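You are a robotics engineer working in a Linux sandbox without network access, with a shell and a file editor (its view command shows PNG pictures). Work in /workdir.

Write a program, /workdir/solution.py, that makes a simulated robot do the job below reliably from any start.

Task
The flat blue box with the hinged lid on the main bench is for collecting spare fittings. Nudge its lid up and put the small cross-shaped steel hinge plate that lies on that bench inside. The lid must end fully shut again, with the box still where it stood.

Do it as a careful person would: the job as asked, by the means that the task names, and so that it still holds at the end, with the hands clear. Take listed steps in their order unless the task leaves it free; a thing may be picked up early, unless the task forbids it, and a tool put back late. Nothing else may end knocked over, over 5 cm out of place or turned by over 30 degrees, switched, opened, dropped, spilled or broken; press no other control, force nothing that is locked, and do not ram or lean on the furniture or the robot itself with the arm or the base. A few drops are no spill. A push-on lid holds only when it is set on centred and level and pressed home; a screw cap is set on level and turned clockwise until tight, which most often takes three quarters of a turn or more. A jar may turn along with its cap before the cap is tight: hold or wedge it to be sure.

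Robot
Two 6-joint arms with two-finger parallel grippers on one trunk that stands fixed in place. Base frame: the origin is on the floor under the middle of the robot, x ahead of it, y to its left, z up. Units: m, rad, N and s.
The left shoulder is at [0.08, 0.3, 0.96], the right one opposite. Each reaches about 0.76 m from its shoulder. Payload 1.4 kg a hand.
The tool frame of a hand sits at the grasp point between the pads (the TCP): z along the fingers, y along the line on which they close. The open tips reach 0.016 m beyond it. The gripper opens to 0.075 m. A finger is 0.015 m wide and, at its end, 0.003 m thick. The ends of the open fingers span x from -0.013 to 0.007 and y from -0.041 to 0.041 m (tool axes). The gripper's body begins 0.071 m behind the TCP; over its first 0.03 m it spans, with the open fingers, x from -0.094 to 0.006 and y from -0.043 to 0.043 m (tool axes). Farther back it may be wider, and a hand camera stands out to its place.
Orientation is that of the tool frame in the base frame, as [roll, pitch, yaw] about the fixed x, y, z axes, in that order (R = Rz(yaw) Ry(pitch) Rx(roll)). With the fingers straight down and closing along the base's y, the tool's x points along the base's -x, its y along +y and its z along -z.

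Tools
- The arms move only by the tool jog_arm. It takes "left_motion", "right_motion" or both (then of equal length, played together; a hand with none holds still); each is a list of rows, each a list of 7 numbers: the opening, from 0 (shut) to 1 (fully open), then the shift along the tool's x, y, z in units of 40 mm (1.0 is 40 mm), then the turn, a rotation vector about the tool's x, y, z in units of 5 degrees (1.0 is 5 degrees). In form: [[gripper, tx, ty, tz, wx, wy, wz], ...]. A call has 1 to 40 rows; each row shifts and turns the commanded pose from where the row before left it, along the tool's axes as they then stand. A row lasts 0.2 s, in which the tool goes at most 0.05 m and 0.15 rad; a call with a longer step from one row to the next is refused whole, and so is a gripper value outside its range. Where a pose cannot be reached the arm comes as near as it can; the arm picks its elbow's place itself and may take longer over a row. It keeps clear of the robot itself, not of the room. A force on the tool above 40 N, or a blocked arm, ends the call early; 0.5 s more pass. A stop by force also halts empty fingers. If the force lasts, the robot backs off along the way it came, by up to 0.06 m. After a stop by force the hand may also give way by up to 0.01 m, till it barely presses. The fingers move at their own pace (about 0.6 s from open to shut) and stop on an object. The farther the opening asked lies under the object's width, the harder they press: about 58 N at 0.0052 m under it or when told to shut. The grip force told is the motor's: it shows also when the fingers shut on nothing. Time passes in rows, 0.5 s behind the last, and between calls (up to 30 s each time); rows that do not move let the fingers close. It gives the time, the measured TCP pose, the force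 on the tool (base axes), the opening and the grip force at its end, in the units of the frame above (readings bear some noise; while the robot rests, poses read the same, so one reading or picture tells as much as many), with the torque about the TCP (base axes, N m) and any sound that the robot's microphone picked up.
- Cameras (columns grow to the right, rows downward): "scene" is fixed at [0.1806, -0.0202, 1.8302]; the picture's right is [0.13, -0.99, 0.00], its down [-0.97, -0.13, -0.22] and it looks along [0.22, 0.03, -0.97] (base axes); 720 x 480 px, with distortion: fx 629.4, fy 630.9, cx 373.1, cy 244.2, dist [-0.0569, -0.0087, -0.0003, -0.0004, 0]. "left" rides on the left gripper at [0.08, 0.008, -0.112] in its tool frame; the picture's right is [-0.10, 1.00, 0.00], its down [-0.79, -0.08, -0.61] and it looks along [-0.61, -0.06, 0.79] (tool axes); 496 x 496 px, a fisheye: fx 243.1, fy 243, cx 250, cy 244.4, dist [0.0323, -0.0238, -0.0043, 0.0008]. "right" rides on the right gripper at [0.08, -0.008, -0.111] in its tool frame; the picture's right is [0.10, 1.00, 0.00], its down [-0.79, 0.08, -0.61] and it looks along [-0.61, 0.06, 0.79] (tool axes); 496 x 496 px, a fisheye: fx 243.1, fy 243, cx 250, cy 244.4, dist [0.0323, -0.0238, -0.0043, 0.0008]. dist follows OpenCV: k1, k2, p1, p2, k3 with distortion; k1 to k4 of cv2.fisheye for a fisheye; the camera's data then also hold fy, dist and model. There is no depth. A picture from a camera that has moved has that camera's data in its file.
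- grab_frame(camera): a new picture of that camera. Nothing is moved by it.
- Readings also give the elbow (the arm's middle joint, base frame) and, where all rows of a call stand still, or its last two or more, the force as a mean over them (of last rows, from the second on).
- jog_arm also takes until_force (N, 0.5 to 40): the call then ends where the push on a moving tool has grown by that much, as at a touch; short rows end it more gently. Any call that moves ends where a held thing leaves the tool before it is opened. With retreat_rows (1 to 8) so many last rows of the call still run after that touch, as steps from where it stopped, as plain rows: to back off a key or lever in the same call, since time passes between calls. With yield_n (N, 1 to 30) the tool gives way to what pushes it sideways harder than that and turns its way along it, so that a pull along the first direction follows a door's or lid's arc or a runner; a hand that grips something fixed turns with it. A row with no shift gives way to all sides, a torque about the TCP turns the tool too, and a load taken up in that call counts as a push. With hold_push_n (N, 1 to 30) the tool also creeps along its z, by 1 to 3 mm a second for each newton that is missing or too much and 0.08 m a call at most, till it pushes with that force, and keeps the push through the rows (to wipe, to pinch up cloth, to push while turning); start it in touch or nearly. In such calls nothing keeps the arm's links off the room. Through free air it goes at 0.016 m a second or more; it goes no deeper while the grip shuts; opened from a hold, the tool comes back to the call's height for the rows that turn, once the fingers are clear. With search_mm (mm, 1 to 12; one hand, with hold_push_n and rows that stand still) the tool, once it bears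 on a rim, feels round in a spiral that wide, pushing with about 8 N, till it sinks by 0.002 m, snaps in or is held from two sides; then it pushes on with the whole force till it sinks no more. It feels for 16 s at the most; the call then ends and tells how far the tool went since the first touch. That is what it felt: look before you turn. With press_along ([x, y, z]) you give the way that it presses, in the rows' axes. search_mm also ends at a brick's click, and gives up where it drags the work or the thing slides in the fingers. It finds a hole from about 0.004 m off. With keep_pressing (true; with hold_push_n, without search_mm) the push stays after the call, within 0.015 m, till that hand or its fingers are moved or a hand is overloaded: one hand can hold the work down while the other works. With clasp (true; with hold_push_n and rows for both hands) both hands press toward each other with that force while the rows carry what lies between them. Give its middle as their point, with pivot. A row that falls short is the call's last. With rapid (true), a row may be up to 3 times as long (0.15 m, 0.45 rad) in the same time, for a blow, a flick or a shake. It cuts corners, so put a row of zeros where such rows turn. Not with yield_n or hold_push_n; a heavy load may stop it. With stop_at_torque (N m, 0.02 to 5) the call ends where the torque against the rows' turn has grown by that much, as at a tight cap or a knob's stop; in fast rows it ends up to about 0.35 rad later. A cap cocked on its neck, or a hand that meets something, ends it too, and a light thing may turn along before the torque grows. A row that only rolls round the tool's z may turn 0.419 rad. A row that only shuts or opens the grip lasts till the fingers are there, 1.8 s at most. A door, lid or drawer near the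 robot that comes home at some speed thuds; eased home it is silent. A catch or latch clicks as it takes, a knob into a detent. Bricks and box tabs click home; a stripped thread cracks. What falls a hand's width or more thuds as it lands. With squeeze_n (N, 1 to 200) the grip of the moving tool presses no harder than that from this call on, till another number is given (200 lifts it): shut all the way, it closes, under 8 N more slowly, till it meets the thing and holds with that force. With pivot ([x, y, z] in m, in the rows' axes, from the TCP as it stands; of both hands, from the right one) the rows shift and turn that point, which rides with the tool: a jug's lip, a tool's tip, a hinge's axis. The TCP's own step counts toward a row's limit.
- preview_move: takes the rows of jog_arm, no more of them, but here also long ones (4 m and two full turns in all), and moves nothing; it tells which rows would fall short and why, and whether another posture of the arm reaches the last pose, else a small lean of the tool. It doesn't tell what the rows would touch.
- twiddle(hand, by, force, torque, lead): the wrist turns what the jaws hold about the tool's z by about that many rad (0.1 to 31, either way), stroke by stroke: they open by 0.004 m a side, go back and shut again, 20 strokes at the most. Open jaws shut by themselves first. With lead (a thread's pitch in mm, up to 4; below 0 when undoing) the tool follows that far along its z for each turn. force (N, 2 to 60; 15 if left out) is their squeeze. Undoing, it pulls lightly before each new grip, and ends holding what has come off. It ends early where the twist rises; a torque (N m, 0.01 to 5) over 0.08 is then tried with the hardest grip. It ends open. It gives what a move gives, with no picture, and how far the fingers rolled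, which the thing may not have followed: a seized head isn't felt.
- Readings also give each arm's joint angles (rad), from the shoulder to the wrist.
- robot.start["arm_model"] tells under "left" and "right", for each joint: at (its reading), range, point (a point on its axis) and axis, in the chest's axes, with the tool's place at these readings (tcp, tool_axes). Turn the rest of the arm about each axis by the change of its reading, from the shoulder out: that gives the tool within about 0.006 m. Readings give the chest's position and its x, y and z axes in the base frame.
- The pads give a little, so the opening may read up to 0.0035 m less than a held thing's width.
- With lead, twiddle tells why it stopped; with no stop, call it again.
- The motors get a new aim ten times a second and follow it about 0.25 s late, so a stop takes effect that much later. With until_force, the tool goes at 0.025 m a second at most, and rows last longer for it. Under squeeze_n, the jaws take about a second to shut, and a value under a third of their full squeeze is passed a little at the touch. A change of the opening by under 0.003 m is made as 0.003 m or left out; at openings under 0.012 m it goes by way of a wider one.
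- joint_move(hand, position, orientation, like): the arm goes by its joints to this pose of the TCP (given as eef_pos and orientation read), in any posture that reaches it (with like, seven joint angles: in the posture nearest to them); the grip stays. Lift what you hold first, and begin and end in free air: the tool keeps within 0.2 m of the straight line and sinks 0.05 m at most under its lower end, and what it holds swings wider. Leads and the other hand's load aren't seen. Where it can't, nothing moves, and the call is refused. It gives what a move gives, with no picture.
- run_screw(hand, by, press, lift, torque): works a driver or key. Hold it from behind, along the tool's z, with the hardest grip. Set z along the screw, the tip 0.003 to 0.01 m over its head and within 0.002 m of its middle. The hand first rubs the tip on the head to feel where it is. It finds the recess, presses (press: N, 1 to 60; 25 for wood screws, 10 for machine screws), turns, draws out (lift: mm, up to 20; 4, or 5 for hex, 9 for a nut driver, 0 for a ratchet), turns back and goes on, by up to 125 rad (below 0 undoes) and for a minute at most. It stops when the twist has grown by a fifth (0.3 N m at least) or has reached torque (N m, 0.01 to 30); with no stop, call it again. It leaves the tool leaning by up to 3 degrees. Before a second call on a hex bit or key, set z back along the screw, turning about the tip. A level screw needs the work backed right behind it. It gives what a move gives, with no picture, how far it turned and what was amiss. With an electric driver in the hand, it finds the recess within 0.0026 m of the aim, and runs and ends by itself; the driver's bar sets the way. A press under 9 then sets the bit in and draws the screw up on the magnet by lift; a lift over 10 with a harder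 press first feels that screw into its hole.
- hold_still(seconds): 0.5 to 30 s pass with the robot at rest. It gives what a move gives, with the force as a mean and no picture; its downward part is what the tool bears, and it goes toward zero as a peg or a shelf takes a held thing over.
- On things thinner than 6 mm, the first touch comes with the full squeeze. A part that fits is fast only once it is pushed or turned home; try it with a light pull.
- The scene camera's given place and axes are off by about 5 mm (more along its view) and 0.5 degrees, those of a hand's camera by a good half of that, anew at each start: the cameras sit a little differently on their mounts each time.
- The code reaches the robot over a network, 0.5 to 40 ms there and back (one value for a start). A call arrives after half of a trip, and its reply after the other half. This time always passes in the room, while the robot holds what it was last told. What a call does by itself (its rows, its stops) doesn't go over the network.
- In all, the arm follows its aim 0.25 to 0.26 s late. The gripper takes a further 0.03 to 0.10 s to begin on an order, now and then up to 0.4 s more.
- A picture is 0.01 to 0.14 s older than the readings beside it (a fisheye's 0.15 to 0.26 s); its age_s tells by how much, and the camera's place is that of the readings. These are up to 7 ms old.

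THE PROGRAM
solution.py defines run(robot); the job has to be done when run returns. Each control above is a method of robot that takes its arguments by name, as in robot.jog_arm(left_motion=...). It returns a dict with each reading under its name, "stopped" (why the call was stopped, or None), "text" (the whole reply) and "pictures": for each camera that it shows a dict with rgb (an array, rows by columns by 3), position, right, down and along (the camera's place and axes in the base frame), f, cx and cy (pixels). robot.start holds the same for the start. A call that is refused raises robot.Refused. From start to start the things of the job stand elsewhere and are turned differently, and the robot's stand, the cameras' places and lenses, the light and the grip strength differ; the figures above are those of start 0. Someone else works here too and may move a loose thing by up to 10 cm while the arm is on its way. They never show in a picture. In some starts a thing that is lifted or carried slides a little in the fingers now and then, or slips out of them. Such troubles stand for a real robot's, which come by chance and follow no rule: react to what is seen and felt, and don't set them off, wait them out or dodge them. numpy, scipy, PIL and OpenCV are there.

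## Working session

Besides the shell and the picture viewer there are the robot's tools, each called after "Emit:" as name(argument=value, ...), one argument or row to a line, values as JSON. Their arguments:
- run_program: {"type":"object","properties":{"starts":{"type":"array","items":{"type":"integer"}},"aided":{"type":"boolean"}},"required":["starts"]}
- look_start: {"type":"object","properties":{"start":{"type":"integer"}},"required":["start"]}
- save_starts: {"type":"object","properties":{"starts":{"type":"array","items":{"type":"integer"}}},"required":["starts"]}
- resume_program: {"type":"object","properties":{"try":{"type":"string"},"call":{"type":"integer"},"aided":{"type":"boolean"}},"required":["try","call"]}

Start 0 reads:
time_s: 0.0
left_eef_pos: [0.3075, 0.298, 0.8853]
left_orientation: [-3.133, 0.007, 3.135]
left_ft_force: [0.4, -0.5, 0.9]
left_wrist_torque: [0.03, -0.04, -0.01]
left_gripper_width: 0.0751
left_grasp_force: 0.1
left_joint angles: [0.003, 0.136, 0.0, 2.063, 0.934, 1.562, -0.003]
left_elbow: [0.1159, 0.2999, 1.222]
right_eef_pos: [0.3063, -0.3018, 0.8845]
right_orientation: [-3.137, 0.004, -3.14]
right_ft_force: [-0.4, -0.5, -0.4]
right_wrist_torque: [-0.05, -0.04, 0.01]
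right_gripper_width: 0.0751
right_grasp_force: 0.1
right_joint angles: [-0.002, 0.138, 0.0, 2.066, 0.932, 1.576, -0.005]
right_elbow: [0.1163, -0.3001, 1.221]
chest position: [-0.0001, -0.0001, 0.96]
chest axes: [[1.0, 0.0, 0.0], [0.0, 1.0, 0.0], [0.0, 0.0, 1.0]]
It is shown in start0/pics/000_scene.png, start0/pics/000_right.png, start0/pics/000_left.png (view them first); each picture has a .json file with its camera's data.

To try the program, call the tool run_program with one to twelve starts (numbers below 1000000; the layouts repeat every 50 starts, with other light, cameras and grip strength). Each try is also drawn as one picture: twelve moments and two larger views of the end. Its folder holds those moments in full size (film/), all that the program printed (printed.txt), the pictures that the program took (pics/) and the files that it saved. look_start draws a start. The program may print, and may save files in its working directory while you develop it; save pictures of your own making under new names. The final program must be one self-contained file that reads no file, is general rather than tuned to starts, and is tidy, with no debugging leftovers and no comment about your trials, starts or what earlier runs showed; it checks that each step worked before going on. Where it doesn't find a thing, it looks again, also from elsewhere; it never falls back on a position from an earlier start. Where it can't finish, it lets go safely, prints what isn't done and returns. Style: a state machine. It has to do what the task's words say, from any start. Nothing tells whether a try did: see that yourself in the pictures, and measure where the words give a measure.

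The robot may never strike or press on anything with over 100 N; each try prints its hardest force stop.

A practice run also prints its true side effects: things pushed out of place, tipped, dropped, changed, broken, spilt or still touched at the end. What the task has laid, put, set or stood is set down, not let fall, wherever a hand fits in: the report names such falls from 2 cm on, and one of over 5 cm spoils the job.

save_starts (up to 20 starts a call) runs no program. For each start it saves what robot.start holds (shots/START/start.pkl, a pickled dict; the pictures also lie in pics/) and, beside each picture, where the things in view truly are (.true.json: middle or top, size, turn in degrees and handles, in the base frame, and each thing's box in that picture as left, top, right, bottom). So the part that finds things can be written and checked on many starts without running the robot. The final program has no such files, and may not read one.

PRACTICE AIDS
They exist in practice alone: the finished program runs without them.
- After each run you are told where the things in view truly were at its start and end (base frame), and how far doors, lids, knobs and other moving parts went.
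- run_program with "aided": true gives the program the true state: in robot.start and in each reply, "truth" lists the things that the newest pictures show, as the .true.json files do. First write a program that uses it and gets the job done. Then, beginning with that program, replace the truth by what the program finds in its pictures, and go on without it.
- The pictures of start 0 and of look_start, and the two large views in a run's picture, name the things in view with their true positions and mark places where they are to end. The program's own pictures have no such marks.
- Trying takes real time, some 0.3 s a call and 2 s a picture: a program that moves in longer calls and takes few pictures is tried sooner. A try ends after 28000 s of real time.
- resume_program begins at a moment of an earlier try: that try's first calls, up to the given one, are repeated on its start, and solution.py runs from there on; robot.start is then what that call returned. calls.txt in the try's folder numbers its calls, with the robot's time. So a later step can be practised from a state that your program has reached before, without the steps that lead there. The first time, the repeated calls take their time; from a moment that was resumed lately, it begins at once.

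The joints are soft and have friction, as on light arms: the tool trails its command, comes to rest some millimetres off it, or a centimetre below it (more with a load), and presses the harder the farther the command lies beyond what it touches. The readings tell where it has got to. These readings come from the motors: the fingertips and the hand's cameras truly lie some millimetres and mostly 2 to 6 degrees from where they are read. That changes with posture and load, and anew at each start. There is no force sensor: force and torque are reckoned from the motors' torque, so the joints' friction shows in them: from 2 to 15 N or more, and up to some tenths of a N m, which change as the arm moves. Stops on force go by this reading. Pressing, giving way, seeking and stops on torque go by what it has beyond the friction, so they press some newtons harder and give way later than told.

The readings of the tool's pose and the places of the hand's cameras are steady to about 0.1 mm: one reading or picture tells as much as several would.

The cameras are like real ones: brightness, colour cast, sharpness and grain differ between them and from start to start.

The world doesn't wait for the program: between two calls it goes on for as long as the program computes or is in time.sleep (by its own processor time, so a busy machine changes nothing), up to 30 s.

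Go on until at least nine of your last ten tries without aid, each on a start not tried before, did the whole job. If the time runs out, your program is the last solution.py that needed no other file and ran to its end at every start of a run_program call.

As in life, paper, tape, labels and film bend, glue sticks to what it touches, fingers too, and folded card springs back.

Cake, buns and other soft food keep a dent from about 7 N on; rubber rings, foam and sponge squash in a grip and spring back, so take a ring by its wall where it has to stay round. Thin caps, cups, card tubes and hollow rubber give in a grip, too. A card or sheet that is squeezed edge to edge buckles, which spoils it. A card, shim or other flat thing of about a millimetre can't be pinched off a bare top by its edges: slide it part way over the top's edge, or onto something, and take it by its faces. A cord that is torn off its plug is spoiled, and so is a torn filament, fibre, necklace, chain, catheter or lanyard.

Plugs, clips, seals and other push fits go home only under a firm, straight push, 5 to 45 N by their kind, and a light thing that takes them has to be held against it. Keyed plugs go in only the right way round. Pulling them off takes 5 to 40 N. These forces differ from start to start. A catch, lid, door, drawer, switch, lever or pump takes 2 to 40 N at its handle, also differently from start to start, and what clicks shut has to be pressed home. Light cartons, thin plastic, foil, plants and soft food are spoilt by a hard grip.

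```bash
cd /workdir; ls -laR . | head -50; cat start0/pics/*.json; nproc; free -g; python3 -V; pip list 2>/dev/null
```

```text
.:
total 16
drwxr-xr-x  4 agent agent 4096 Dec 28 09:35 .
drwxr-xr-x 22 root  root  4096 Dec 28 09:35 ..
drwxr-xr-x  2 agent agent 4096 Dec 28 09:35 pics
drwxr-xr-x  3 agent agent 4096 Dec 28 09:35 start0

./pics:
total 8
drwxr-xr-x 2 agent agent 4096 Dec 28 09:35 .
drwxr-xr-x 4 agent agent 4096 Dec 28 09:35 ..

./start0:
total 12
drwxr-xr-x 3 agent agent 4096 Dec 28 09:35 .
drwxr-xr-x 4 agent agent 4096 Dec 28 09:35 ..
drwxr-xr-x 2 agent agent 4096 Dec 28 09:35 pics

./start0/pics:
total 1132
drwxr-xr-x 2 agent agent   4096 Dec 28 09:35 .
drwxr-xr-x 3 agent agent   4096 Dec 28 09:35 ..
-rw-r--r-- 1 agent agent    276 Jan  1  1970 000_left.json
-rw-r--r-- 1 agent agent 354695 Jan  1  1970 000_left.png
-rw-r--r-- 1 agent agent    277 Jan  1  1970 000_right.json
-rw-r--r-- 1 agent agent 295491 Jan  1  1970 000_right.png
-rw-r--r-- 1 agent agent    280 Jan  1  1970 000_scene.json
-rw-r--r-- 1 agent agent 483150 Jan  1  1970 000_scene.png
{"position": [0.2264, 0.3074, 0.9962], "right": [0.1042, 0.9945, -0.009], "down": [0.7821, -0.0764, 0.6185], "along": [0.6144, -0.0715, -0.7857], "f": 243.1, "cx": 250.0, "cy": 244.4, "fy": 243.0, "dist": [0.0323, -0.0238, -0.0043, 0.0008], "model": "fisheye", "age_s": 0.209}{"position": [0.2259, -0.3094, 0.9952], "right": [-0.1003, 0.9949, -0.0068], "down": [0.7843, 0.0833, 0.6147], "along": [0.6122, 0.0563, -0.7887], "f": 243.1, "cx": 250.0, "cy": 244.4, "fy": 243.0, "dist": [0.0323, -0.0238, -0.0043, 0.0008], "model": "fisheye", "age_s": 0.236}{"position": [0.1806, -0.0202, 1.8302], "right": [0.1304, -0.9915, 0.0], "down": [-0.9665, -0.1272, -0.2232], "along": [0.2213, 0.0291, -0.9748], "f": 629.4, "cx": 373.1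, "cy": 244.2, "fy": 630.9, "dist": [-0.0569, -0.0087, -0.0003, -0.0004, 0], "model": "radial", "age_s": 0.045}2
               total        used        free      shared  buff/cache   available
Mem:               3           0           3           0           0           3
Swap:              0           0           0
Python 3.13.15
```

View /workdir/start0/pics/000_scene.png

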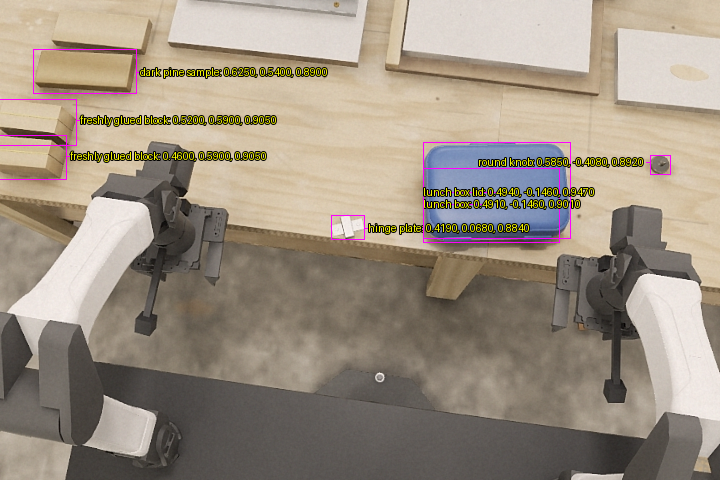

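View /workdir/start0/pics/000_right.png

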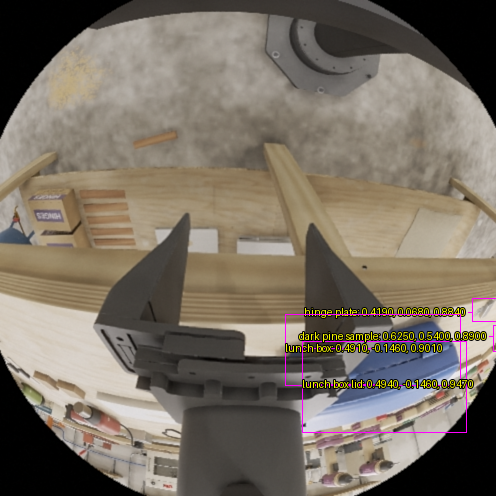

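View /workdir/start0/pics/000_left.png

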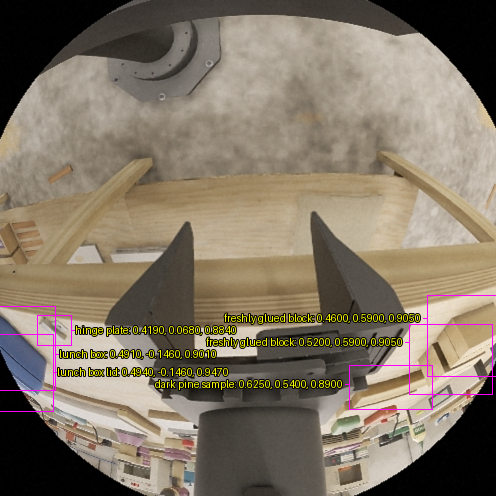

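Emit:
save_starts(
  starts=[0,1,2,3,4,5,6,7,8,9,10,11,12,13,14,15,16,17,18,19],
)

```text
shots/0: start.pkl, pics/000_scene.true.json, pics/000_right.true.json, pics/000_left.true.json
shots/1: start.pkl, pics/000_scene.true.json, pics/000_right.true.json, pics/000_left.true.json
shots/2: start.pkl, pics/000_scene.true.json, pics/000_right.true.json, pics/000_left.true.json
shots/3: start.pkl, pics/000_scene.true.json, pics/000_right.true.json, pics/000_left.true.json
shots/4: start.pkl, pics/000_scene.true.json, pics/000_right.true.json, pics/000_left.true.json
shots/5: start.pkl, pics/000_scene.true.json, pics/000_right.true.json, pics/000_left.true.json
shots/6: start.pkl, pics/000_scene.true.json, pics/000_right.true.json, pics/000_left.true.json
shots/7: start.pkl, pics/000_scene.true.json, pics/000_right.true.json, pics/000_left.true.json
shots/8: start.pkl, pics/000_scene.true.json, pics/000_right.true.json, pics/000_left.true.json
shots/9: start.pkl, pics/000_scene.true.json, pics/000_right.true.json, pics/000_left.true.json
shots/10: start.pkl, pics/000_scene.true.json, pics/000_right.true.json, pics/000_left.true.json
shots/11: start.pkl, pics/000_scene.true.json, pics/000_right.true.json, pics/000_left.true.json
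shots/12: start.pkl, pics/000_scene.true.json, pics/000_right.true.json, pics/000_left.true.json
shots/13: start.pkl, pics/000_scene.true.json, pics/000_right.true.json, pics/000_left.true.json
shots/14: start.pkl, pics/000_scene.true.json, pics/000_right.true.json, pics/000_left.true.json
shots/15: start.pkl, pics/000_scene.true.json, pics/000_right.true.json, pics/000_left.true.json
shots/16: start.pkl, pics/000_scene.true.json, pics/000_right.true.json, pics/000_left.true.json
shots/17: start.pkl, pics/000_scene.true.json, pics/000_right.true.json, pics/000_left.true.json
shots/18: start.pkl, pics/000_scene.true.json, pics/000_right.true.json, pics/000_left.true.json
shots/19: start.pkl, pics/000_scene.true.json, pics/000_right.true.json, pics/000_left.true.json
```

```bash
cd /workdir; ls -R shots/0; cat shots/0/pics/000_scene.true.json; echo; python3 -c "
import pickle,pprint
d=pickle.load(open('shots/0/start.pkl','rb'))
for k,v in d.items():
    if k=='pictures':
        for c,p in v.items(): print(c,{a:(b if a!='rgb' else b.shape) for a,b in p.items()})
    else: print(k,':',v)
"
```

```text
shots/0:
pics
start.pkl

shots/0/pics:
000_left.json
000_left.png
000_left.true.json
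000_right.json
000_right.png
000_right.true.json
000_scene.json
000_scene.png
000_scene.true.json
{"time_s": 0.0, "things": [{"name": "hinge plate", "centre": [0.419, 0.068, 0.884], "size": [0.05, 0.036, 0.009], "yaw": -69.0, "tilt": 0, "foot_top_z": [0.88, 0.889], "box": [331, 215, 364, 239]}, {"name": "lunch box", "centre": [0.491, -0.146, 0.901], "size": [0.21, 0.138, 0.043], "yaw": 99.0, "tilt": 0, "foot_top_z": [0.88, 0.923], "box": [423, 168, 559, 242]}, {"name": "lunch box lid", "centre": [0.494, -0.146, 0.947], "handles": [[0.562, -0.135, 0.93]], "moves": "turns", "axis": [0.15, -0.99, 0.0], "pivot": [0.421, -0.157, 0.924], "now": -0.0, "shut_open": [0.0, 105.0], "box": [423, 142, 570, 238]}, {"name": "round knob", "centre": [0.585, -0.408, 0.892], "size": [0.03, 0.03, 0.025], "yaw": 90.0, "tilt": 0, "foot_top_z": [0.88, 0.905], "box": [650, 155, 670, 174]}, {"name": "freshly glued block", "centre": [0.46, 0.59, 0.905], "size": [0.1, 0.046, 0.05], "yaw": -88.0, "tilt": 0, "foot_top_z": [0.88, 0.93], "box": [-5, 135, 66, 179]}, {"name": "freshly glued block", "centre": [0.52, 0.59, 0.905], "size": [0.1, 0.046, 0.05], "yaw": -90.0, "tilt": 0, "foot_top_z": [0.88, 0.93], "box": [-4, 99, 76, 145]}, {"name": "dark pine sample", "centre": [0.625, 0.54, 0.89], "size": [0.16, 0.06, 0.02], "yaw": -87.0, "tilt": 0, "foot_top_z": [0.88, 0.9], "box": [33, 49, 136, 93]}]}
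stopped : None
text : time_s: 0.0
left_eef_pos: [0.3075, 0.298, 0.8853]
left_orientation: [-3.133, 0.007, 3.135]
left_ft_force: [0.4, -0.5, 0.9]
left_wrist_torque: [0.03, -0.04, -0.01]
left_gripper_width: 0.0751
left_grasp_force: 0.1
left_joint angles: [0.003, 0.136, 0.0, 2.063, 0.934, 1.562, -0.003]
left_elbow: [0.1159, 0.2999, 1.222]
right_eef_pos: [0.3063, -0.3018, 0.8845]
right_orientation: [-3.137, 0.004, -3.14]
right_ft_force: [-0.4, -0.5, -0.4]
right_wrist_torque: [-0.05, -0.04, 0.01]
right_gripper_width: 0.0751
right_grasp_force: 0.1
right_joint angles: [-0.002, 0.138, 0.0, 2.066, 0.932, 1.576, -0.005]
right_elbow: [0.1163, -0.3001, 1.221]
chest position: [-0.0001, -0.0001, 0.96]
chest axes: [[1.0, 0.0, 0.0], [0.0, 1.0, 0.0], [0.0, 0.0, 1.0]]
time_s : 0.0
left_eef_pos : [0.3075, 0.298, 0.8853]
left_orientation : [-3.133, 0.007, 3.135]
left_ft_force : [0.4, -0.5, 0.9]
left_wrist_torque : [0.03, -0.04, -0.01]
left_gripper_width : 0.0751
left_grasp_force : 0.1
left_joint angles : [0.003, 0.136, 0.0, 2.063, 0.934, 1.562, -0.003]
left_elbow : [0.1159, 0.2999, 1.222]
right_eef_pos : [0.3063, -0.3018, 0.8845]
right_orientation : [-3.137, 0.004, -3.14]
right_ft_force : [-0.4, -0.5, -0.4]
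right_wrist_torque : [-0.05, -0.04, 0.01]
right_gripper_width : 0.0751
right_grasp_force : 0.1
right_joint angles : [-0.002, 0.138, 0.0, 2.066, 0.932, 1.576, -0.005]
right_elbow : [0.1163, -0.3001, 1.221]
chest position : [-0.0001, -0.0001, 0.96]
chest axes : [[1.0, 0.0, 0.0], [0.0, 1.0, 0.0], [0.0, 0.0, 1.0]]
scene {'position': array([ 0.1806, -0.0202,  1.8302]), 'right': array([ 0.1304, -0.9915,  0.    ]), 'down': array([-0.9665, -0.1272, -0.2232]), 'along': array([ 0.2213,  0.0291, -0.9748]), 'f': 629.4, 'cx': 373.1, 'cy': 244.2, 'fy': 630.9, 'dist': array([-0.0569, -0.0087, -0.0003, -0.0004,  0.    ]), 'model': 'radial', 'age_s': 0.045, 'rgb': (480, 720, 3)}
right {'position': array([ 0.2259, -0.3094,  0.9952]), 'right': array([-0.1003,  0.9949, -0.0068]), 'down': array([0.7843, 0.0833, 0.6147]), 'along': array([ 0.6122,  0.0563, -0.7887]), 'f': 243.1, 'cx': 250.0, 'cy': 244.4, 'fy': 243.0, 'dist': array([ 0.0323, -0.0238, -0.0043,  0.0008]), 'model': 'fisheye', 'age_s': 0.236, 'rgb': (496, 496, 3)}
left {'position': array([0.2264, 0.3074, 0.9962]), 'right': array([ 0.1042,  0.9945, -0.009 ]), 'down': array([ 0.7821, -0.0764,  0.6185]), 'along': array([ 0.6144, -0.0715, -0.7857]), 'f': 243.1, 'cx': 250.0, 'cy': 244.4, 'fy': 243.0, 'dist': array([ 0.0323, -0.0238, -0.0043,  0.0008]), 'model': 'fisheye', 'age_s': 0.209, 'rgb': (496, 496, 3)}
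arm_model : {'left': {'at': [0.00314, 0.13701, 0.0, 2.06263, 0.93462, 1.5619, -0.00436], 'range': [[-2.58309, 3.01942], [-1.53589, 2.05949], [0.0, 0.0], [0.03491, 3.05433], [-1.53589, 1.53589], [0.03491, 3.10669], [-2.05949, 2.05949]], 'point': [[0.06, 0.3, -0.0409], [0.08, 0.2999, 0.0], [0.08, 0.2999, 0.0], [0.116, 0.2998, 0.2615], [0.3495, 0.299, 0.166], [0.3895, 0.2989, 0.0923], [0.3503, 0.2988, 0.0567]], 'axis': [[0.0, 0.0, -1.0], [0.0032, 1.0, 0.0], [0.0, 0.0, 0.0], [0.0032, 1.0, 0.0], [0.0032, 1.0, 0.0], [1.0, -0.0032, 0.0075], [-0.0074, 0.009, 0.9999]], 'slides': [False, False, False, False, False, False, False], 'tcp': [0.3073, 0.2979, -0.0747], 'tool_axes': [[-0.9999, 0.0075, -0.0075], [0.0076, 0.9999, -0.0089], [0.0074, -0.009, -0.9999]]}, 'right': {'at': [-0.00262, 0.1384, 0.0, 2.0663, 0.93288, 1.57656, -0.00436], 'range': [[-2.58309, 3.01942], [-1.53589, 2.05949], [0.0, 0.0], [0.03491, 3.05433], [-1.53589, 1.53589], [0.03491, 3.10669], [-2.05949, 2.05949]], 'point': [[0.06, -0.3, -0.0409], [0.08, -0.3, 0.0], [0.08, -0.3, 0.0], [0.1164, -0.3001, 0.2615], [0.3494, -0.3007, 0.1647], [0.3892, -0.3008, 0.0909], [0.3498, -0.3009, 0.0554]], 'axis': [[0.0, 0.0, 1.0], [0.0025, 1.0, 0.0], [0.0, 0.0, 0.0], [0.0025, 1.0, 0.0], [0.0025, 1.0, 0.0], [-1.0, 0.0025, -0.0042], [0.0042, -0.0058, -1.0]], 'slides': [False, False, False, False, False, False, False], 'tcp': [0.3064, -0.3018, -0.0757], 'tool_axes': [[-1.0, -0.0019, -0.0042], [-0.0019, 1.0, -0.0058], [0.0042, -0.0058, -1.0]]}}
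```

Emit:
save_starts(
  starts=[20,21,22,23,24,25,26,27,28,29,30,31,32,33,34,35,36,37,38,39],
)

```text
shots/20: start.pkl, pics/000_scene.true.json, pics/000_right.true.json, pics/000_left.true.json
shots/21: start.pkl, pics/000_scene.true.json, pics/000_right.true.json, pics/000_left.true.json
shots/22: start.pkl, pics/000_scene.true.json, pics/000_right.true.json, pics/000_left.true.json
shots/23: start.pkl, pics/000_scene.true.json, pics/000_right.true.json, pics/000_left.true.json
shots/24: start.pkl, pics/000_scene.true.json, pics/000_right.true.json, pics/000_left.true.json
shots/25: start.pkl, pics/000_scene.true.json, pics/000_right.true.json, pics/000_left.true.json
shots/26: start.pkl, pics/000_scene.true.json, pics/000_right.true.json, pics/000_left.true.json
shots/27: start.pkl, pics/000_scene.true.json, pics/000_right.true.json, pics/000_left.true.json
shots/28: start.pkl, pics/000_scene.true.json, pics/000_right.true.json, pics/000_left.true.json
shots/29: start.pkl, pics/000_scene.true.json, pics/000_right.true.json, pics/000_left.true.json
shots/30: start.pkl, pics/000_scene.true.json, pics/000_right.true.json, pics/000_left.true.json
shots/31: start.pkl, pics/000_scene.true.json, pics/000_right.true.json, pics/000_left.true.json
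shots/32: start.pkl, pics/000_scene.true.json, pics/000_right.true.json, pics/000_left.true.json
shots/33: start.pkl, pics/000_scene.true.json, pics/000_right.true.json, pics/000_left.true.json
shots/34: start.pkl, pics/000_scene.true.json, pics/000_right.true.json, pics/000_left.true.json
shots/35: start.pkl, pics/000_scene.true.json, pics/000_right.true.json, pics/000_left.true.json
shots/36: start.pkl, pics/000_scene.true.json, pics/000_right.true.json, pics/000_left.true.json
shots/37: start.pkl, pics/000_scene.true.json, pics/000_right.true.json, pics/000_left.true.json
shots/38: start.pkl, pics/000_scene.true.json, pics/000_right.true.json, pics/000_left.true.json
shots/39: start.pkl, pics/000_scene.true.json, pics/000_right.true.json, pics/000_left.true.json
```

```bash
cd /workdir; mkdir -p dev; cat > dev/summary.py <<'E'
import json,pickle,glob,os,numpy as np
from PIL import Image
S=sorted(int(x) for x in os.listdir('shots'))
for s in S:
    t=json.load(open(f'shots/{s}/pics/000_scene.true.json'))['things']
    d=pickle.load(open(f'shots/{s}/start.pkl','rb'))
    o=f"{s} cam{d['pictures']['scene']['position']} "
    oth=[]
    for x in t:
        if x['name']=='hinge plate': o+=f"P{x['centre']} {x['size']} y{x['yaw']} "
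        elif x['name']=='lunch box': o+=f"B{x['centre']} {x['size']} y{x['yaw']} "
        elif x['name']=='lunch box lid': o+=f"H{x['handles']} piv{x['pivot']} {x['shut_open']}"
        else: oth.append(x['name'])
    print(o,oth)
for k in range(0,len(S),12):
    im=Image.new('RGB',(540*3,360*4))
    for i,s in enumerate(S[k:k+12]):
        d=pickle.load(open(f'shots/{s}/start.pkl','rb'))
        im.paste(Image.fromarray(d['pictures']['scene']['rgb']).resize((540,360)),(540*(i%3),360*(i//3)))
    im.save(f'dev/m{k//12}.png')
E
python3 dev/summary.py
```

```text
0 cam[ 0.1806 -0.0202  1.8302] P[0.419, 0.068, 0.884] [0.05, 0.036, 0.009] y-69.0 B[0.491, -0.146, 0.901] [0.21, 0.138, 0.043] y99.0 H[[0.562, -0.135, 0.93]] piv[0.421, -0.157, 0.924] [0.0, 105.0] ['round knob', 'freshly glued block', 'freshly glued block', 'dark pine sample']
1 cam[ 0.3891 -0.2175  1.8277] P[0.478, 0.19, 0.884] [0.05, 0.036, 0.009] y-152.0 B[0.536, -0.148, 0.901] [0.21, 0.138, 0.043] y-34.0 H[[0.496, -0.208, 0.93]] piv[0.575, -0.089, 0.924] [0.0, 105.0] ['freshly glued block', 'freshly glued block', 'dark pine sample', 'pale pine sample', 'filled trim board', 'middle runner screw', 'left runner screw']
2 cam[0.5833 0.0955 1.8722] P[0.631, 0.097, 0.884] [0.05, 0.036, 0.009] y79.0 B[0.583, -0.06, 0.901] [0.21, 0.138, 0.043] y100.0 H[[0.654, -0.047, 0.93]] piv[0.513, -0.072, 0.924] [0.0, 105.0] ['round knob', 'freshly glued block', 'freshly glued block', 'dark pine sample']
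3 cam[6.3660e-01 1.6000e-03 1.8701e+00] P[0.645, 0.182, 0.884] [0.05, 0.036, 0.009] y-26.0 B[0.535, -0.026, 0.901] [0.21, 0.138, 0.043] y-9.0 H[[0.524, -0.097, 0.93]] piv[0.546, 0.044, 0.924] [0.0, 105.0] ['round knob', 'freshly glued block', 'freshly glued block', 'dark pine sample']Traceback (most recent call last):
  File "/workdir/dev/summary.py", line 11, in <module>
    elif x['name']=='lunch box': o+=f"B{x['centre']} {x['size']} y{x['yaw']} "
                                        ~^^^^^^^^^^
KeyError: 'centre'
```

Emit:
save_starts(
  starts=[40,41,42,43,44,45,46,47,48,49],
)

```text
shots/40: start.pkl, pics/000_scene.true.json, pics/000_right.true.json, pics/000_left.true.json
shots/41: start.pkl, pics/000_scene.true.json, pics/000_right.true.json, pics/000_left.true.json
shots/42: start.pkl, pics/000_scene.true.json, pics/000_right.true.json, pics/000_left.true.json
shots/43: start.pkl, pics/000_scene.true.json, pics/000_right.true.json, pics/000_left.true.json
shots/44: start.pkl, pics/000_scene.true.json, pics/000_right.true.json, pics/000_left.true.json
shots/45: start.pkl, pics/000_scene.true.json, pics/000_right.true.json, pics/000_left.true.json
shots/46: start.pkl, pics/000_scene.true.json, pics/000_right.true.json, pics/000_left.true.json
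shots/47: start.pkl, pics/000_scene.true.json, pics/000_right.true.json, pics/000_left.true.json
shots/48: start.pkl, pics/000_scene.true.json, pics/000_right.true.json, pics/000_left.true.json
shots/49: start.pkl, pics/000_scene.true.json, pics/000_right.true.json, pics/000_left.true.json
```

```bash
cd /workdir; cat shots/4/pics/000_scene.true.json; sed -i "s/x\['centre'\]/x.get('centre',x.get('top'))/g; s/x\['size'\]/x.get('size')/g; s/x\['yaw'\]/x.get('yaw')/g; s/print(o,oth)/print(o.replace(' [0.05, 0.036, 0.009]','').replace(' [0.21, 0.138, 0.043]','').replace(' [0.0, 105.0]',''))/" dev/summary.py; python3 dev/summary.py
```

```text
{"time_s": 0.0, "things": [{"name": "hinge plate", "centre": [0.432, 0.174, 0.884], "size": [0.05, 0.036, 0.009], "yaw": -63.0, "tilt": 0, "foot_top_z": [0.88, 0.889], "box": [235, 241, 269, 266]}, {"name": "lunch box", "top": [0.453, -0.053, 0.884], "size": [0.182, 0.11], "yaw": -162.0}, {"name": "round knob", "centre": [0.535, -0.245, 0.892], "size": [0.03, 0.03, 0.025], "yaw": 90.0, "tilt": 0, "foot_top_z": [0.88, 0.905], "box": [500, 166, 519, 184]}, {"name": "lunch box", "centre": [0.453, -0.053, 0.901], "size": [0.21, 0.138, 0.043], "yaw": -162.0, "tilt": 0, "foot_top_z": [0.88, 0.923], "box": [335, 189, 465, 296]}, {"name": "lunch box lid", "centre": [0.452, -0.05, 0.947], "handles": [[0.43, 0.015, 0.93]], "moves": "turns", "axis": [0.95, 0.31, 0.0], "pivot": [0.475, -0.12, 0.924], "now": -0.0, "shut_open": [0.0, 105.0], "box": [335, 146, 464, 292]}, {"name": "freshly glued block", "centre": [0.41, 0.64, 0.905], "size": [0.1, 0.046, 0.05], "yaw": -88.0, "tilt": 0, "foot_top_z": [0.88, 0.93]}, {"name": "freshly glued block", "centre": [0.47, 0.64, 0.905], "size": [0.1, 0.046, 0.05], "yaw": -90.0, "tilt": 0, "foot_top_z": [0.88,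 0.93]}, {"name": "dark pine sample", "centre": [0.575, 0.59, 0.89], "size": [0.16, 0.06, 0.02], "yaw": -87.0, "tilt": 0, "foot_top_z": [0.88, 0.9], "box": [-5, 164, 50, 208]}, {"name": "filled trim board", "centre": [0.7, -0.4, 0.889], "size": [0.24, 0.13, 0.018], "yaw": -88.0, "tilt": 0, "foot_top_z": [0.88, 0.898], "box": [507, 45, 660, 126]}, {"name": "middle runner screw", "centre": [0.74, 0.3, 0.91], "moves": "slides", "axis": [0.0, 0.0, -1.0], "now": 0.0, "shut_open": [0.0, 0.014], "box": [171, 80, 178, 89]}, {"name": "pale pine sample", "centre": [0.65, 0.58, 0.89], "size": [0.16, 0.06, 0.02], "yaw": -90.0, "tilt": 0, "foot_top_z": [0.88, 0.9], "box": [-5, 127, 62, 168]}, {"name": "right runner screw", "centre": [0.74, 0.19, 0.896], "moves": "slides", "axis": [0.0, 0.0, -1.0], "now": 0.014, "shut_open": [0.0, 0.014], "box": [238, 80, 244, 85]}, {"name": "left runner screw", "centre": [0.74, 0.41, 0.91], "moves": "slides", "axis": [0.0, 0.0, -1.0], "now": 0.0, "shut_open": [0.0, 0.014], "box": [107, 85, 114, 94]}]}0 cam[ 0.1806 -0.0202  1.8302] P[0.419, 0.068, 0.884] y-69.0 B[0.491, -0.146, 0.901] y99.0 H[[0.562, -0.135, 0.93]] piv[0.421, -0.157, 0.924]
1 cam[ 0.3891 -0.2175  1.8277] P[0.478, 0.19, 0.884] y-152.0 B[0.536, -0.148, 0.901] y-34.0 H[[0.496, -0.208, 0.93]] piv[0.575, -0.089, 0.924]
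2 cam[0.5833 0.0955 1.8722] P[0.631, 0.097, 0.884] y79.0 B[0.583, -0.06, 0.901] y100.0 H[[0.654, -0.047, 0.93]] piv[0.513, -0.072, 0.924]
3 cam[6.3660e-01 1.6000e-03 1.8701e+00] P[0.645, 0.182, 0.884] y-26.0 B[0.535, -0.026, 0.901] y-9.0 H[[0.524, -0.097, 0.93]] piv[0.546, 0.044, 0.924]
4 cam[0.0575 0.0212 1.7832] P[0.432, 0.174, 0.884] y-63.0 B[0.453, -0.053, 0.884] [0.182, 0.11] y-162.0 B[0.453, -0.053, 0.901] y-162.0 H[[0.43, 0.015, 0.93]] piv[0.475, -0.12, 0.924]
5 cam[ 0.3722 -0.2495  1.8164] P[0.554, 0.226, 0.884] y22.0 B[0.484, -0.058, 0.884] [0.182, 0.11] y41.0 B[0.484, -0.058, 0.901] y41.0 H[[0.531, -0.113, 0.93]] piv[0.438, -0.004, 0.925]
6 cam[0.2984 0.0336 1.8447] P[0.534, 0.243, 0.884] y-143.0 B[0.466, -0.038, 0.901] y86.0 H[[0.538, -0.043, 0.93]] piv[0.395, -0.033, 0.924]
7 cam[ 0.4846 -0.1022  1.8627] P[0.597, 0.305, 0.884] y-111.0 B[0.535, -0.075, 0.901] y-59.0 H[[0.473, -0.112, 0.93]] piv[0.596, -0.038, 0.924]
8 cam[ 0.1484 -0.1597  1.7979] P[0.44, 0.119, 0.884] y18.0 B[0.527, -0.055, 0.901] y168.0 H[[0.542, 0.015, 0.93]] piv[0.512, -0.124, 0.924]
9 cam[0.1877 0.0236 1.7901] P[0.594, 0.16, 0.884] y85.0 B[0.61, -0.032, 0.901] y90.0 H[[0.682, -0.031, 0.93]] piv[0.539, -0.033, 0.924]
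10 cam[ 0.3438 -0.2906  1.8211] P[0.587, 0.249, 0.884] y-81.0 B[0.566, -0.087, 0.884] [0.182, 0.11] y14.0 B[0.566, -0.087, 0.901] y14.0 H[[0.583, -0.157, 0.93]] piv[0.549, -0.018, 0.924]
11 cam[ 0.1792 -0.0411  1.8196] P[0.472, 0.109, 0.884] y5.0 B[0.526, -0.052, 0.884] [0.182, 0.11] y-133.0 B[0.526, -0.052, 0.901] y-133.0 H[[0.473, -0.003, 0.93]] piv[0.578, -0.1, 0.924]
12 cam[0.2004 0.173  1.8591] P[0.424, 0.138, 0.884] y80.0 B[0.443, -0.252, 0.901] y-40.0 H[[0.396, -0.307, 0.93]] piv[0.489, -0.198, 0.924]
13 cam[0.2303 0.0776 1.8328] P[0.504, 0.07, 0.884] y-40.0 B[0.467, -0.135, 0.884] [0.182, 0.11] y-114.0 B[0.467, -0.135, 0.901] y-114.0 H[[0.401, -0.105, 0.93]] piv[0.532, -0.164, 0.924]
14 cam[ 0.4261 -0.1202  1.8587] P[0.443, 0.096, 0.884] y147.0 B[0.618, -0.047, 0.901] y88.0 H[[0.69, -0.05, 0.93]] piv[0.547, -0.045, 0.924]
15 cam[0.2619 0.141  1.8584] P[0.591, -0.007, 0.884] y-99.0 B[0.523, -0.235, 0.884] [0.182, 0.11] y-118.0 B[0.523, -0.235, 0.901] y-118.0 H[[0.46, -0.201, 0.93]] piv[0.586, -0.269, 0.924]
16 cam[ 0.1411 -0.0567  1.7797] P[0.485, 0.206, 0.884] y51.0 B[0.559, -0.052, 0.901] y-27.0 H[[0.526, -0.116, 0.93]] piv[0.591, 0.011, 0.924]
17 cam[ 0.1815 -0.0139  1.8291] P[0.662, 0.085, 0.884] y-28.0 B[0.533, -0.053, 0.901] y-83.0 H[[0.461, -0.061, 0.93]] piv[0.604, -0.045, 0.924]
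18 cam[ 0.2095 -0.1648  1.8158] P[0.568, 0.132, 0.884] y35.0 B[0.49, -0.083, 0.901] y-41.0 H[[0.443, -0.138, 0.93]] piv[0.536, -0.029, 0.924]
19 cam[ 0.1432 -0.1309  1.8012] P[0.506, 0.206, 0.884] y-151.0 B[0.485, -0.156, 0.901] y156.0 H[[0.514, -0.09, 0.93]] piv[0.456, -0.221, 0.924]
20 cam[0.635  0.1527 1.956 ] P[0.462, 0.393, 0.884] y121.0 B[0.433, -0.078, 0.884] [0.182, 0.11] y124.0 B[0.433, -0.078, 0.901] y124.0 H[[0.492, -0.037, 0.93]] piv[0.374, -0.118, 0.924]
21 cam[ 0.1274 -0.0923  1.7985] P[0.507, 0.12, 0.884] y3.0 B[0.518, 0.007, 0.901] y-179.0 H[[0.517, 0.079, 0.93]] piv[0.519, -0.064, 0.924]
22 cam[ 0.2769 -0.1085  1.8216] P[0.598, 0.165, 0.884] y180.0 B[0.536, -0.06, 0.901] y-97.0 H[[0.465, -0.051, 0.93]] piv[0.606, -0.069, 0.924]
23 cam[0.2178 0.0636 1.872 ] P[0.598, 0.279, 0.884] y71.0 B[0.393, -0.054, 0.884] [0.182, 0.11] y91.0 B[0.393, -0.054, 0.901] y91.0 H[[0.465, -0.052, 0.931]] piv[0.322, -0.056, 0.924]
24 cam[ 0.2504 -0.0244  1.854 ] P[0.466, 0.292, 0.884] y-120.0 B[0.445, -0.125, 0.901] y-89.0 H[[0.373, -0.126, 0.93]] piv[0.516, -0.124, 0.925]
25 cam[0.164  0.1475 1.8036] P[0.502, 0.056, 0.884] y-61.0 B[0.525, -0.138, 0.901] y95.0 H[[0.597, -0.132, 0.93]] piv[0.454, -0.144, 0.924]
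26 cam[ 0.2402 -0.0078  1.8151] P[0.504, 0.151, 0.884] y91.0 B[0.624, -0.073, 0.884] [0.182, 0.11] y55.0 B[0.624, -0.073, 0.901] y55.0 H[[0.683, -0.114, 0.93]] piv[0.566, -0.033, 0.924]
27 cam[ 0.1871 -0.1194  1.8184] P[0.633, 0.252, 0.884] y104.0 B[0.498, 0.038, 0.884] [0.182, 0.11] y166.0 B[0.498, 0.038, 0.901] y166.0 H[[0.515, 0.108, 0.93]] piv[0.481, -0.031, 0.924]
28 cam[ 0.1968 -0.044   1.8642] P[0.532, 0.026, 0.884] y-63.0 B[0.436, -0.163, 0.884] [0.182, 0.11] y-142.0 B[0.436, -0.163, 0.901] y-142.0 H[[0.391, -0.107, 0.93]] piv[0.48, -0.219, 0.924]
29 cam[ 0.1229 -0.1312  1.792 ] P[0.491, 0.208, 0.884] y-50.0 B[0.501, -0.152, 0.901] y-38.0 H[[0.457, -0.209, 0.93]] piv[0.545, -0.096, 0.924]
30 cam[ 0.3128 -0.1402  1.869 ] P[0.637, 0.011, 0.884] y-146.0 B[0.527, -0.262, 0.884] [0.182, 0.11] y-21.0 B[0.527, -0.262, 0.901] y-21.0 H[[0.501, -0.329, 0.93]] piv[0.553, -0.196, 0.924]
31 cam[ 0.1333 -0.1428  1.7961] P[0.447, 0.07, 0.884] y-7.0 B[0.526, -0.083, 0.884] [0.182, 0.11] y-173.0 B[0.526, -0.083, 0.901] y-173.0 H[[0.517, -0.012, 0.93]] piv[0.535, -0.153, 0.924]
32 cam[0.0909 0.3109 1.9286] P[0.436, 0.27, 0.884] y-17.0 B[0.53, 0.032, 0.884] [0.182, 0.11] y-122.0 B[0.53, 0.032, 0.901] y-122.0 H[[0.469, 0.07, 0.93]] piv[0.59, -0.005, 0.924]
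33 cam[0.4103 0.349  2.0011] P[0.601, 0.394, 0.884] y1.0 B[0.638, -0.001, 0.884] [0.182, 0.11] y-100.0 B[0.638, -0.001, 0.901] y-100.0 H[[0.567, 0.012, 0.93]] piv[0.708, -0.014, 0.924]
34 cam[ 0.345  -0.1931  1.8181] P[0.512, 0.073, 0.884] y42.0 B[0.649, 0.06, 0.901] y-85.0 H[[0.577, 0.054, 0.93]] piv[0.72, 0.066, 0.924]
35 cam[0.2329 0.0595 1.8077] P[0.567, 0.191, 0.884] y-149.0 B[0.562, -0.021, 0.901] y-108.0 H[[0.494, 0.002, 0.93]] piv[0.629, -0.043, 0.924]
36 cam[ 0.2284 -0.1984  1.8067] P[0.43, 0.224, 0.884] y160.0 B[0.488, -0.094, 0.901] y-102.0 H[[0.418, -0.079, 0.93]] piv[0.557, -0.109, 0.924]
37 cam[ 0.4146 -0.0928  1.8765] P[0.534, 0.107, 0.884] y-134.0 B[0.573, -0.09, 0.901] y164.0 H[[0.593, -0.021, 0.93]] piv[0.553, -0.158, 0.924]
38 cam[0.1235 0.0311 1.8046] P[0.505, 0.274, 0.884] y-70.0 B[0.479, 0.034, 0.884] [0.182, 0.11] y161.0 B[0.479, 0.034, 0.901] y161.0 H[[0.502, 0.102, 0.93]] piv[0.456, -0.033, 0.924]
39 cam[0.267  0.0199 1.8229] P[0.551, 0.277, 0.884] y3.0 B[0.574, -0.138, 0.884] [0.182, 0.11] y-115.0 B[0.574, -0.138, 0.901] y-115.0 H[[0.509, -0.107, 0.93]] piv[0.638, -0.168, 0.924]
40 cam[0.1426 0.1445 1.7957] P[0.537, 0.193, 0.884] y79.0 B[0.49, 0.008, 0.884] [0.182, 0.11] y34.0 B[0.49, 0.008, 0.901] y34.0 H[[0.53, -0.052, 0.93]] piv[0.45, 0.067, 0.924]
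41 cam[0.4219 0.1172 1.8598] P[0.52, 0.132, 0.884] y34.0 B[0.515, -0.1, 0.884] [0.182, 0.11] y-132.0 B[0.515, -0.1, 0.901] y-132.0 H[[0.461, -0.052, 0.93]] piv[0.568, -0.148, 0.924]
42 cam[ 0.2614 -0.0274  1.8426] P[0.506, 0.138, 0.884] y-122.0 B[0.492, -0.136, 0.901] y95.0 H[[0.564, -0.13, 0.93]] piv[0.421, -0.142, 0.924]
43 cam[ 0.2414 -0.1505  1.8618] P[0.466, 0.178, 0.884] y-124.0 B[0.493, -0.197, 0.901] y-50.0 H[[0.438, -0.243, 0.93]] piv[0.547, -0.151, 0.924]
44 cam[ 0.6057 -0.2571  1.833 ] P[0.627, 0.294, 0.884] y-60.0 B[0.533, 0.009, 0.884] [0.182, 0.11] y137.0 B[0.533, 0.009, 0.901] y137.0 H[[0.582, 0.061, 0.93]] piv[0.484, -0.043, 0.925]
45 cam[0.262  0.0343 1.8498] P[0.474, -0.08, 0.884] y-53.0 B[0.508, -0.207, 0.884] [0.182, 0.11] y-175.0 B[0.508, -0.207, 0.901] y-175.0 H[[0.502, -0.135, 0.93]] piv[0.514, -0.278, 0.924]
46 cam[ 0.1461 -0.1587  2.1638] P[0.436, 0.164, 0.884] y19.0 B[0.48, -0.047, 0.884] [0.182, 0.11] y131.0 B[0.48, -0.047, 0.901] y131.0 H[[0.534, 0.001, 0.93]] piv[0.427, -0.094, 0.924]
47 cam[0.5868 0.1832 1.8377] P[0.537, 0.166, 0.884] y155.0 B[0.525, -0.006, 0.884] [0.182, 0.11] y-54.0 B[0.525, -0.006, 0.901] y-54.0 H[[0.467, -0.049, 0.93]] piv[0.582, 0.036, 0.924]
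48 cam[ 0.1937 -0.0529  1.8268] P[0.545, 0.022, 0.884] y-97.0 B[0.465, -0.11, 0.884] [0.182, 0.11] y-178.0 B[0.465, -0.11, 0.901] y-178.0 H[[0.463, -0.039, 0.93]] piv[0.468, -0.181, 0.925]
49 cam[0.1618 0.0471 2.1843] P[0.481, 0.031, 0.884] y-177.0 B[0.58, -0.149, 0.884] [0.182, 0.11] y-161.0 B[0.58, -0.149, 0.901] y-161.0 H[[0.557, -0.081, 0.93]] piv[0.603, -0.216, 0.924]
```

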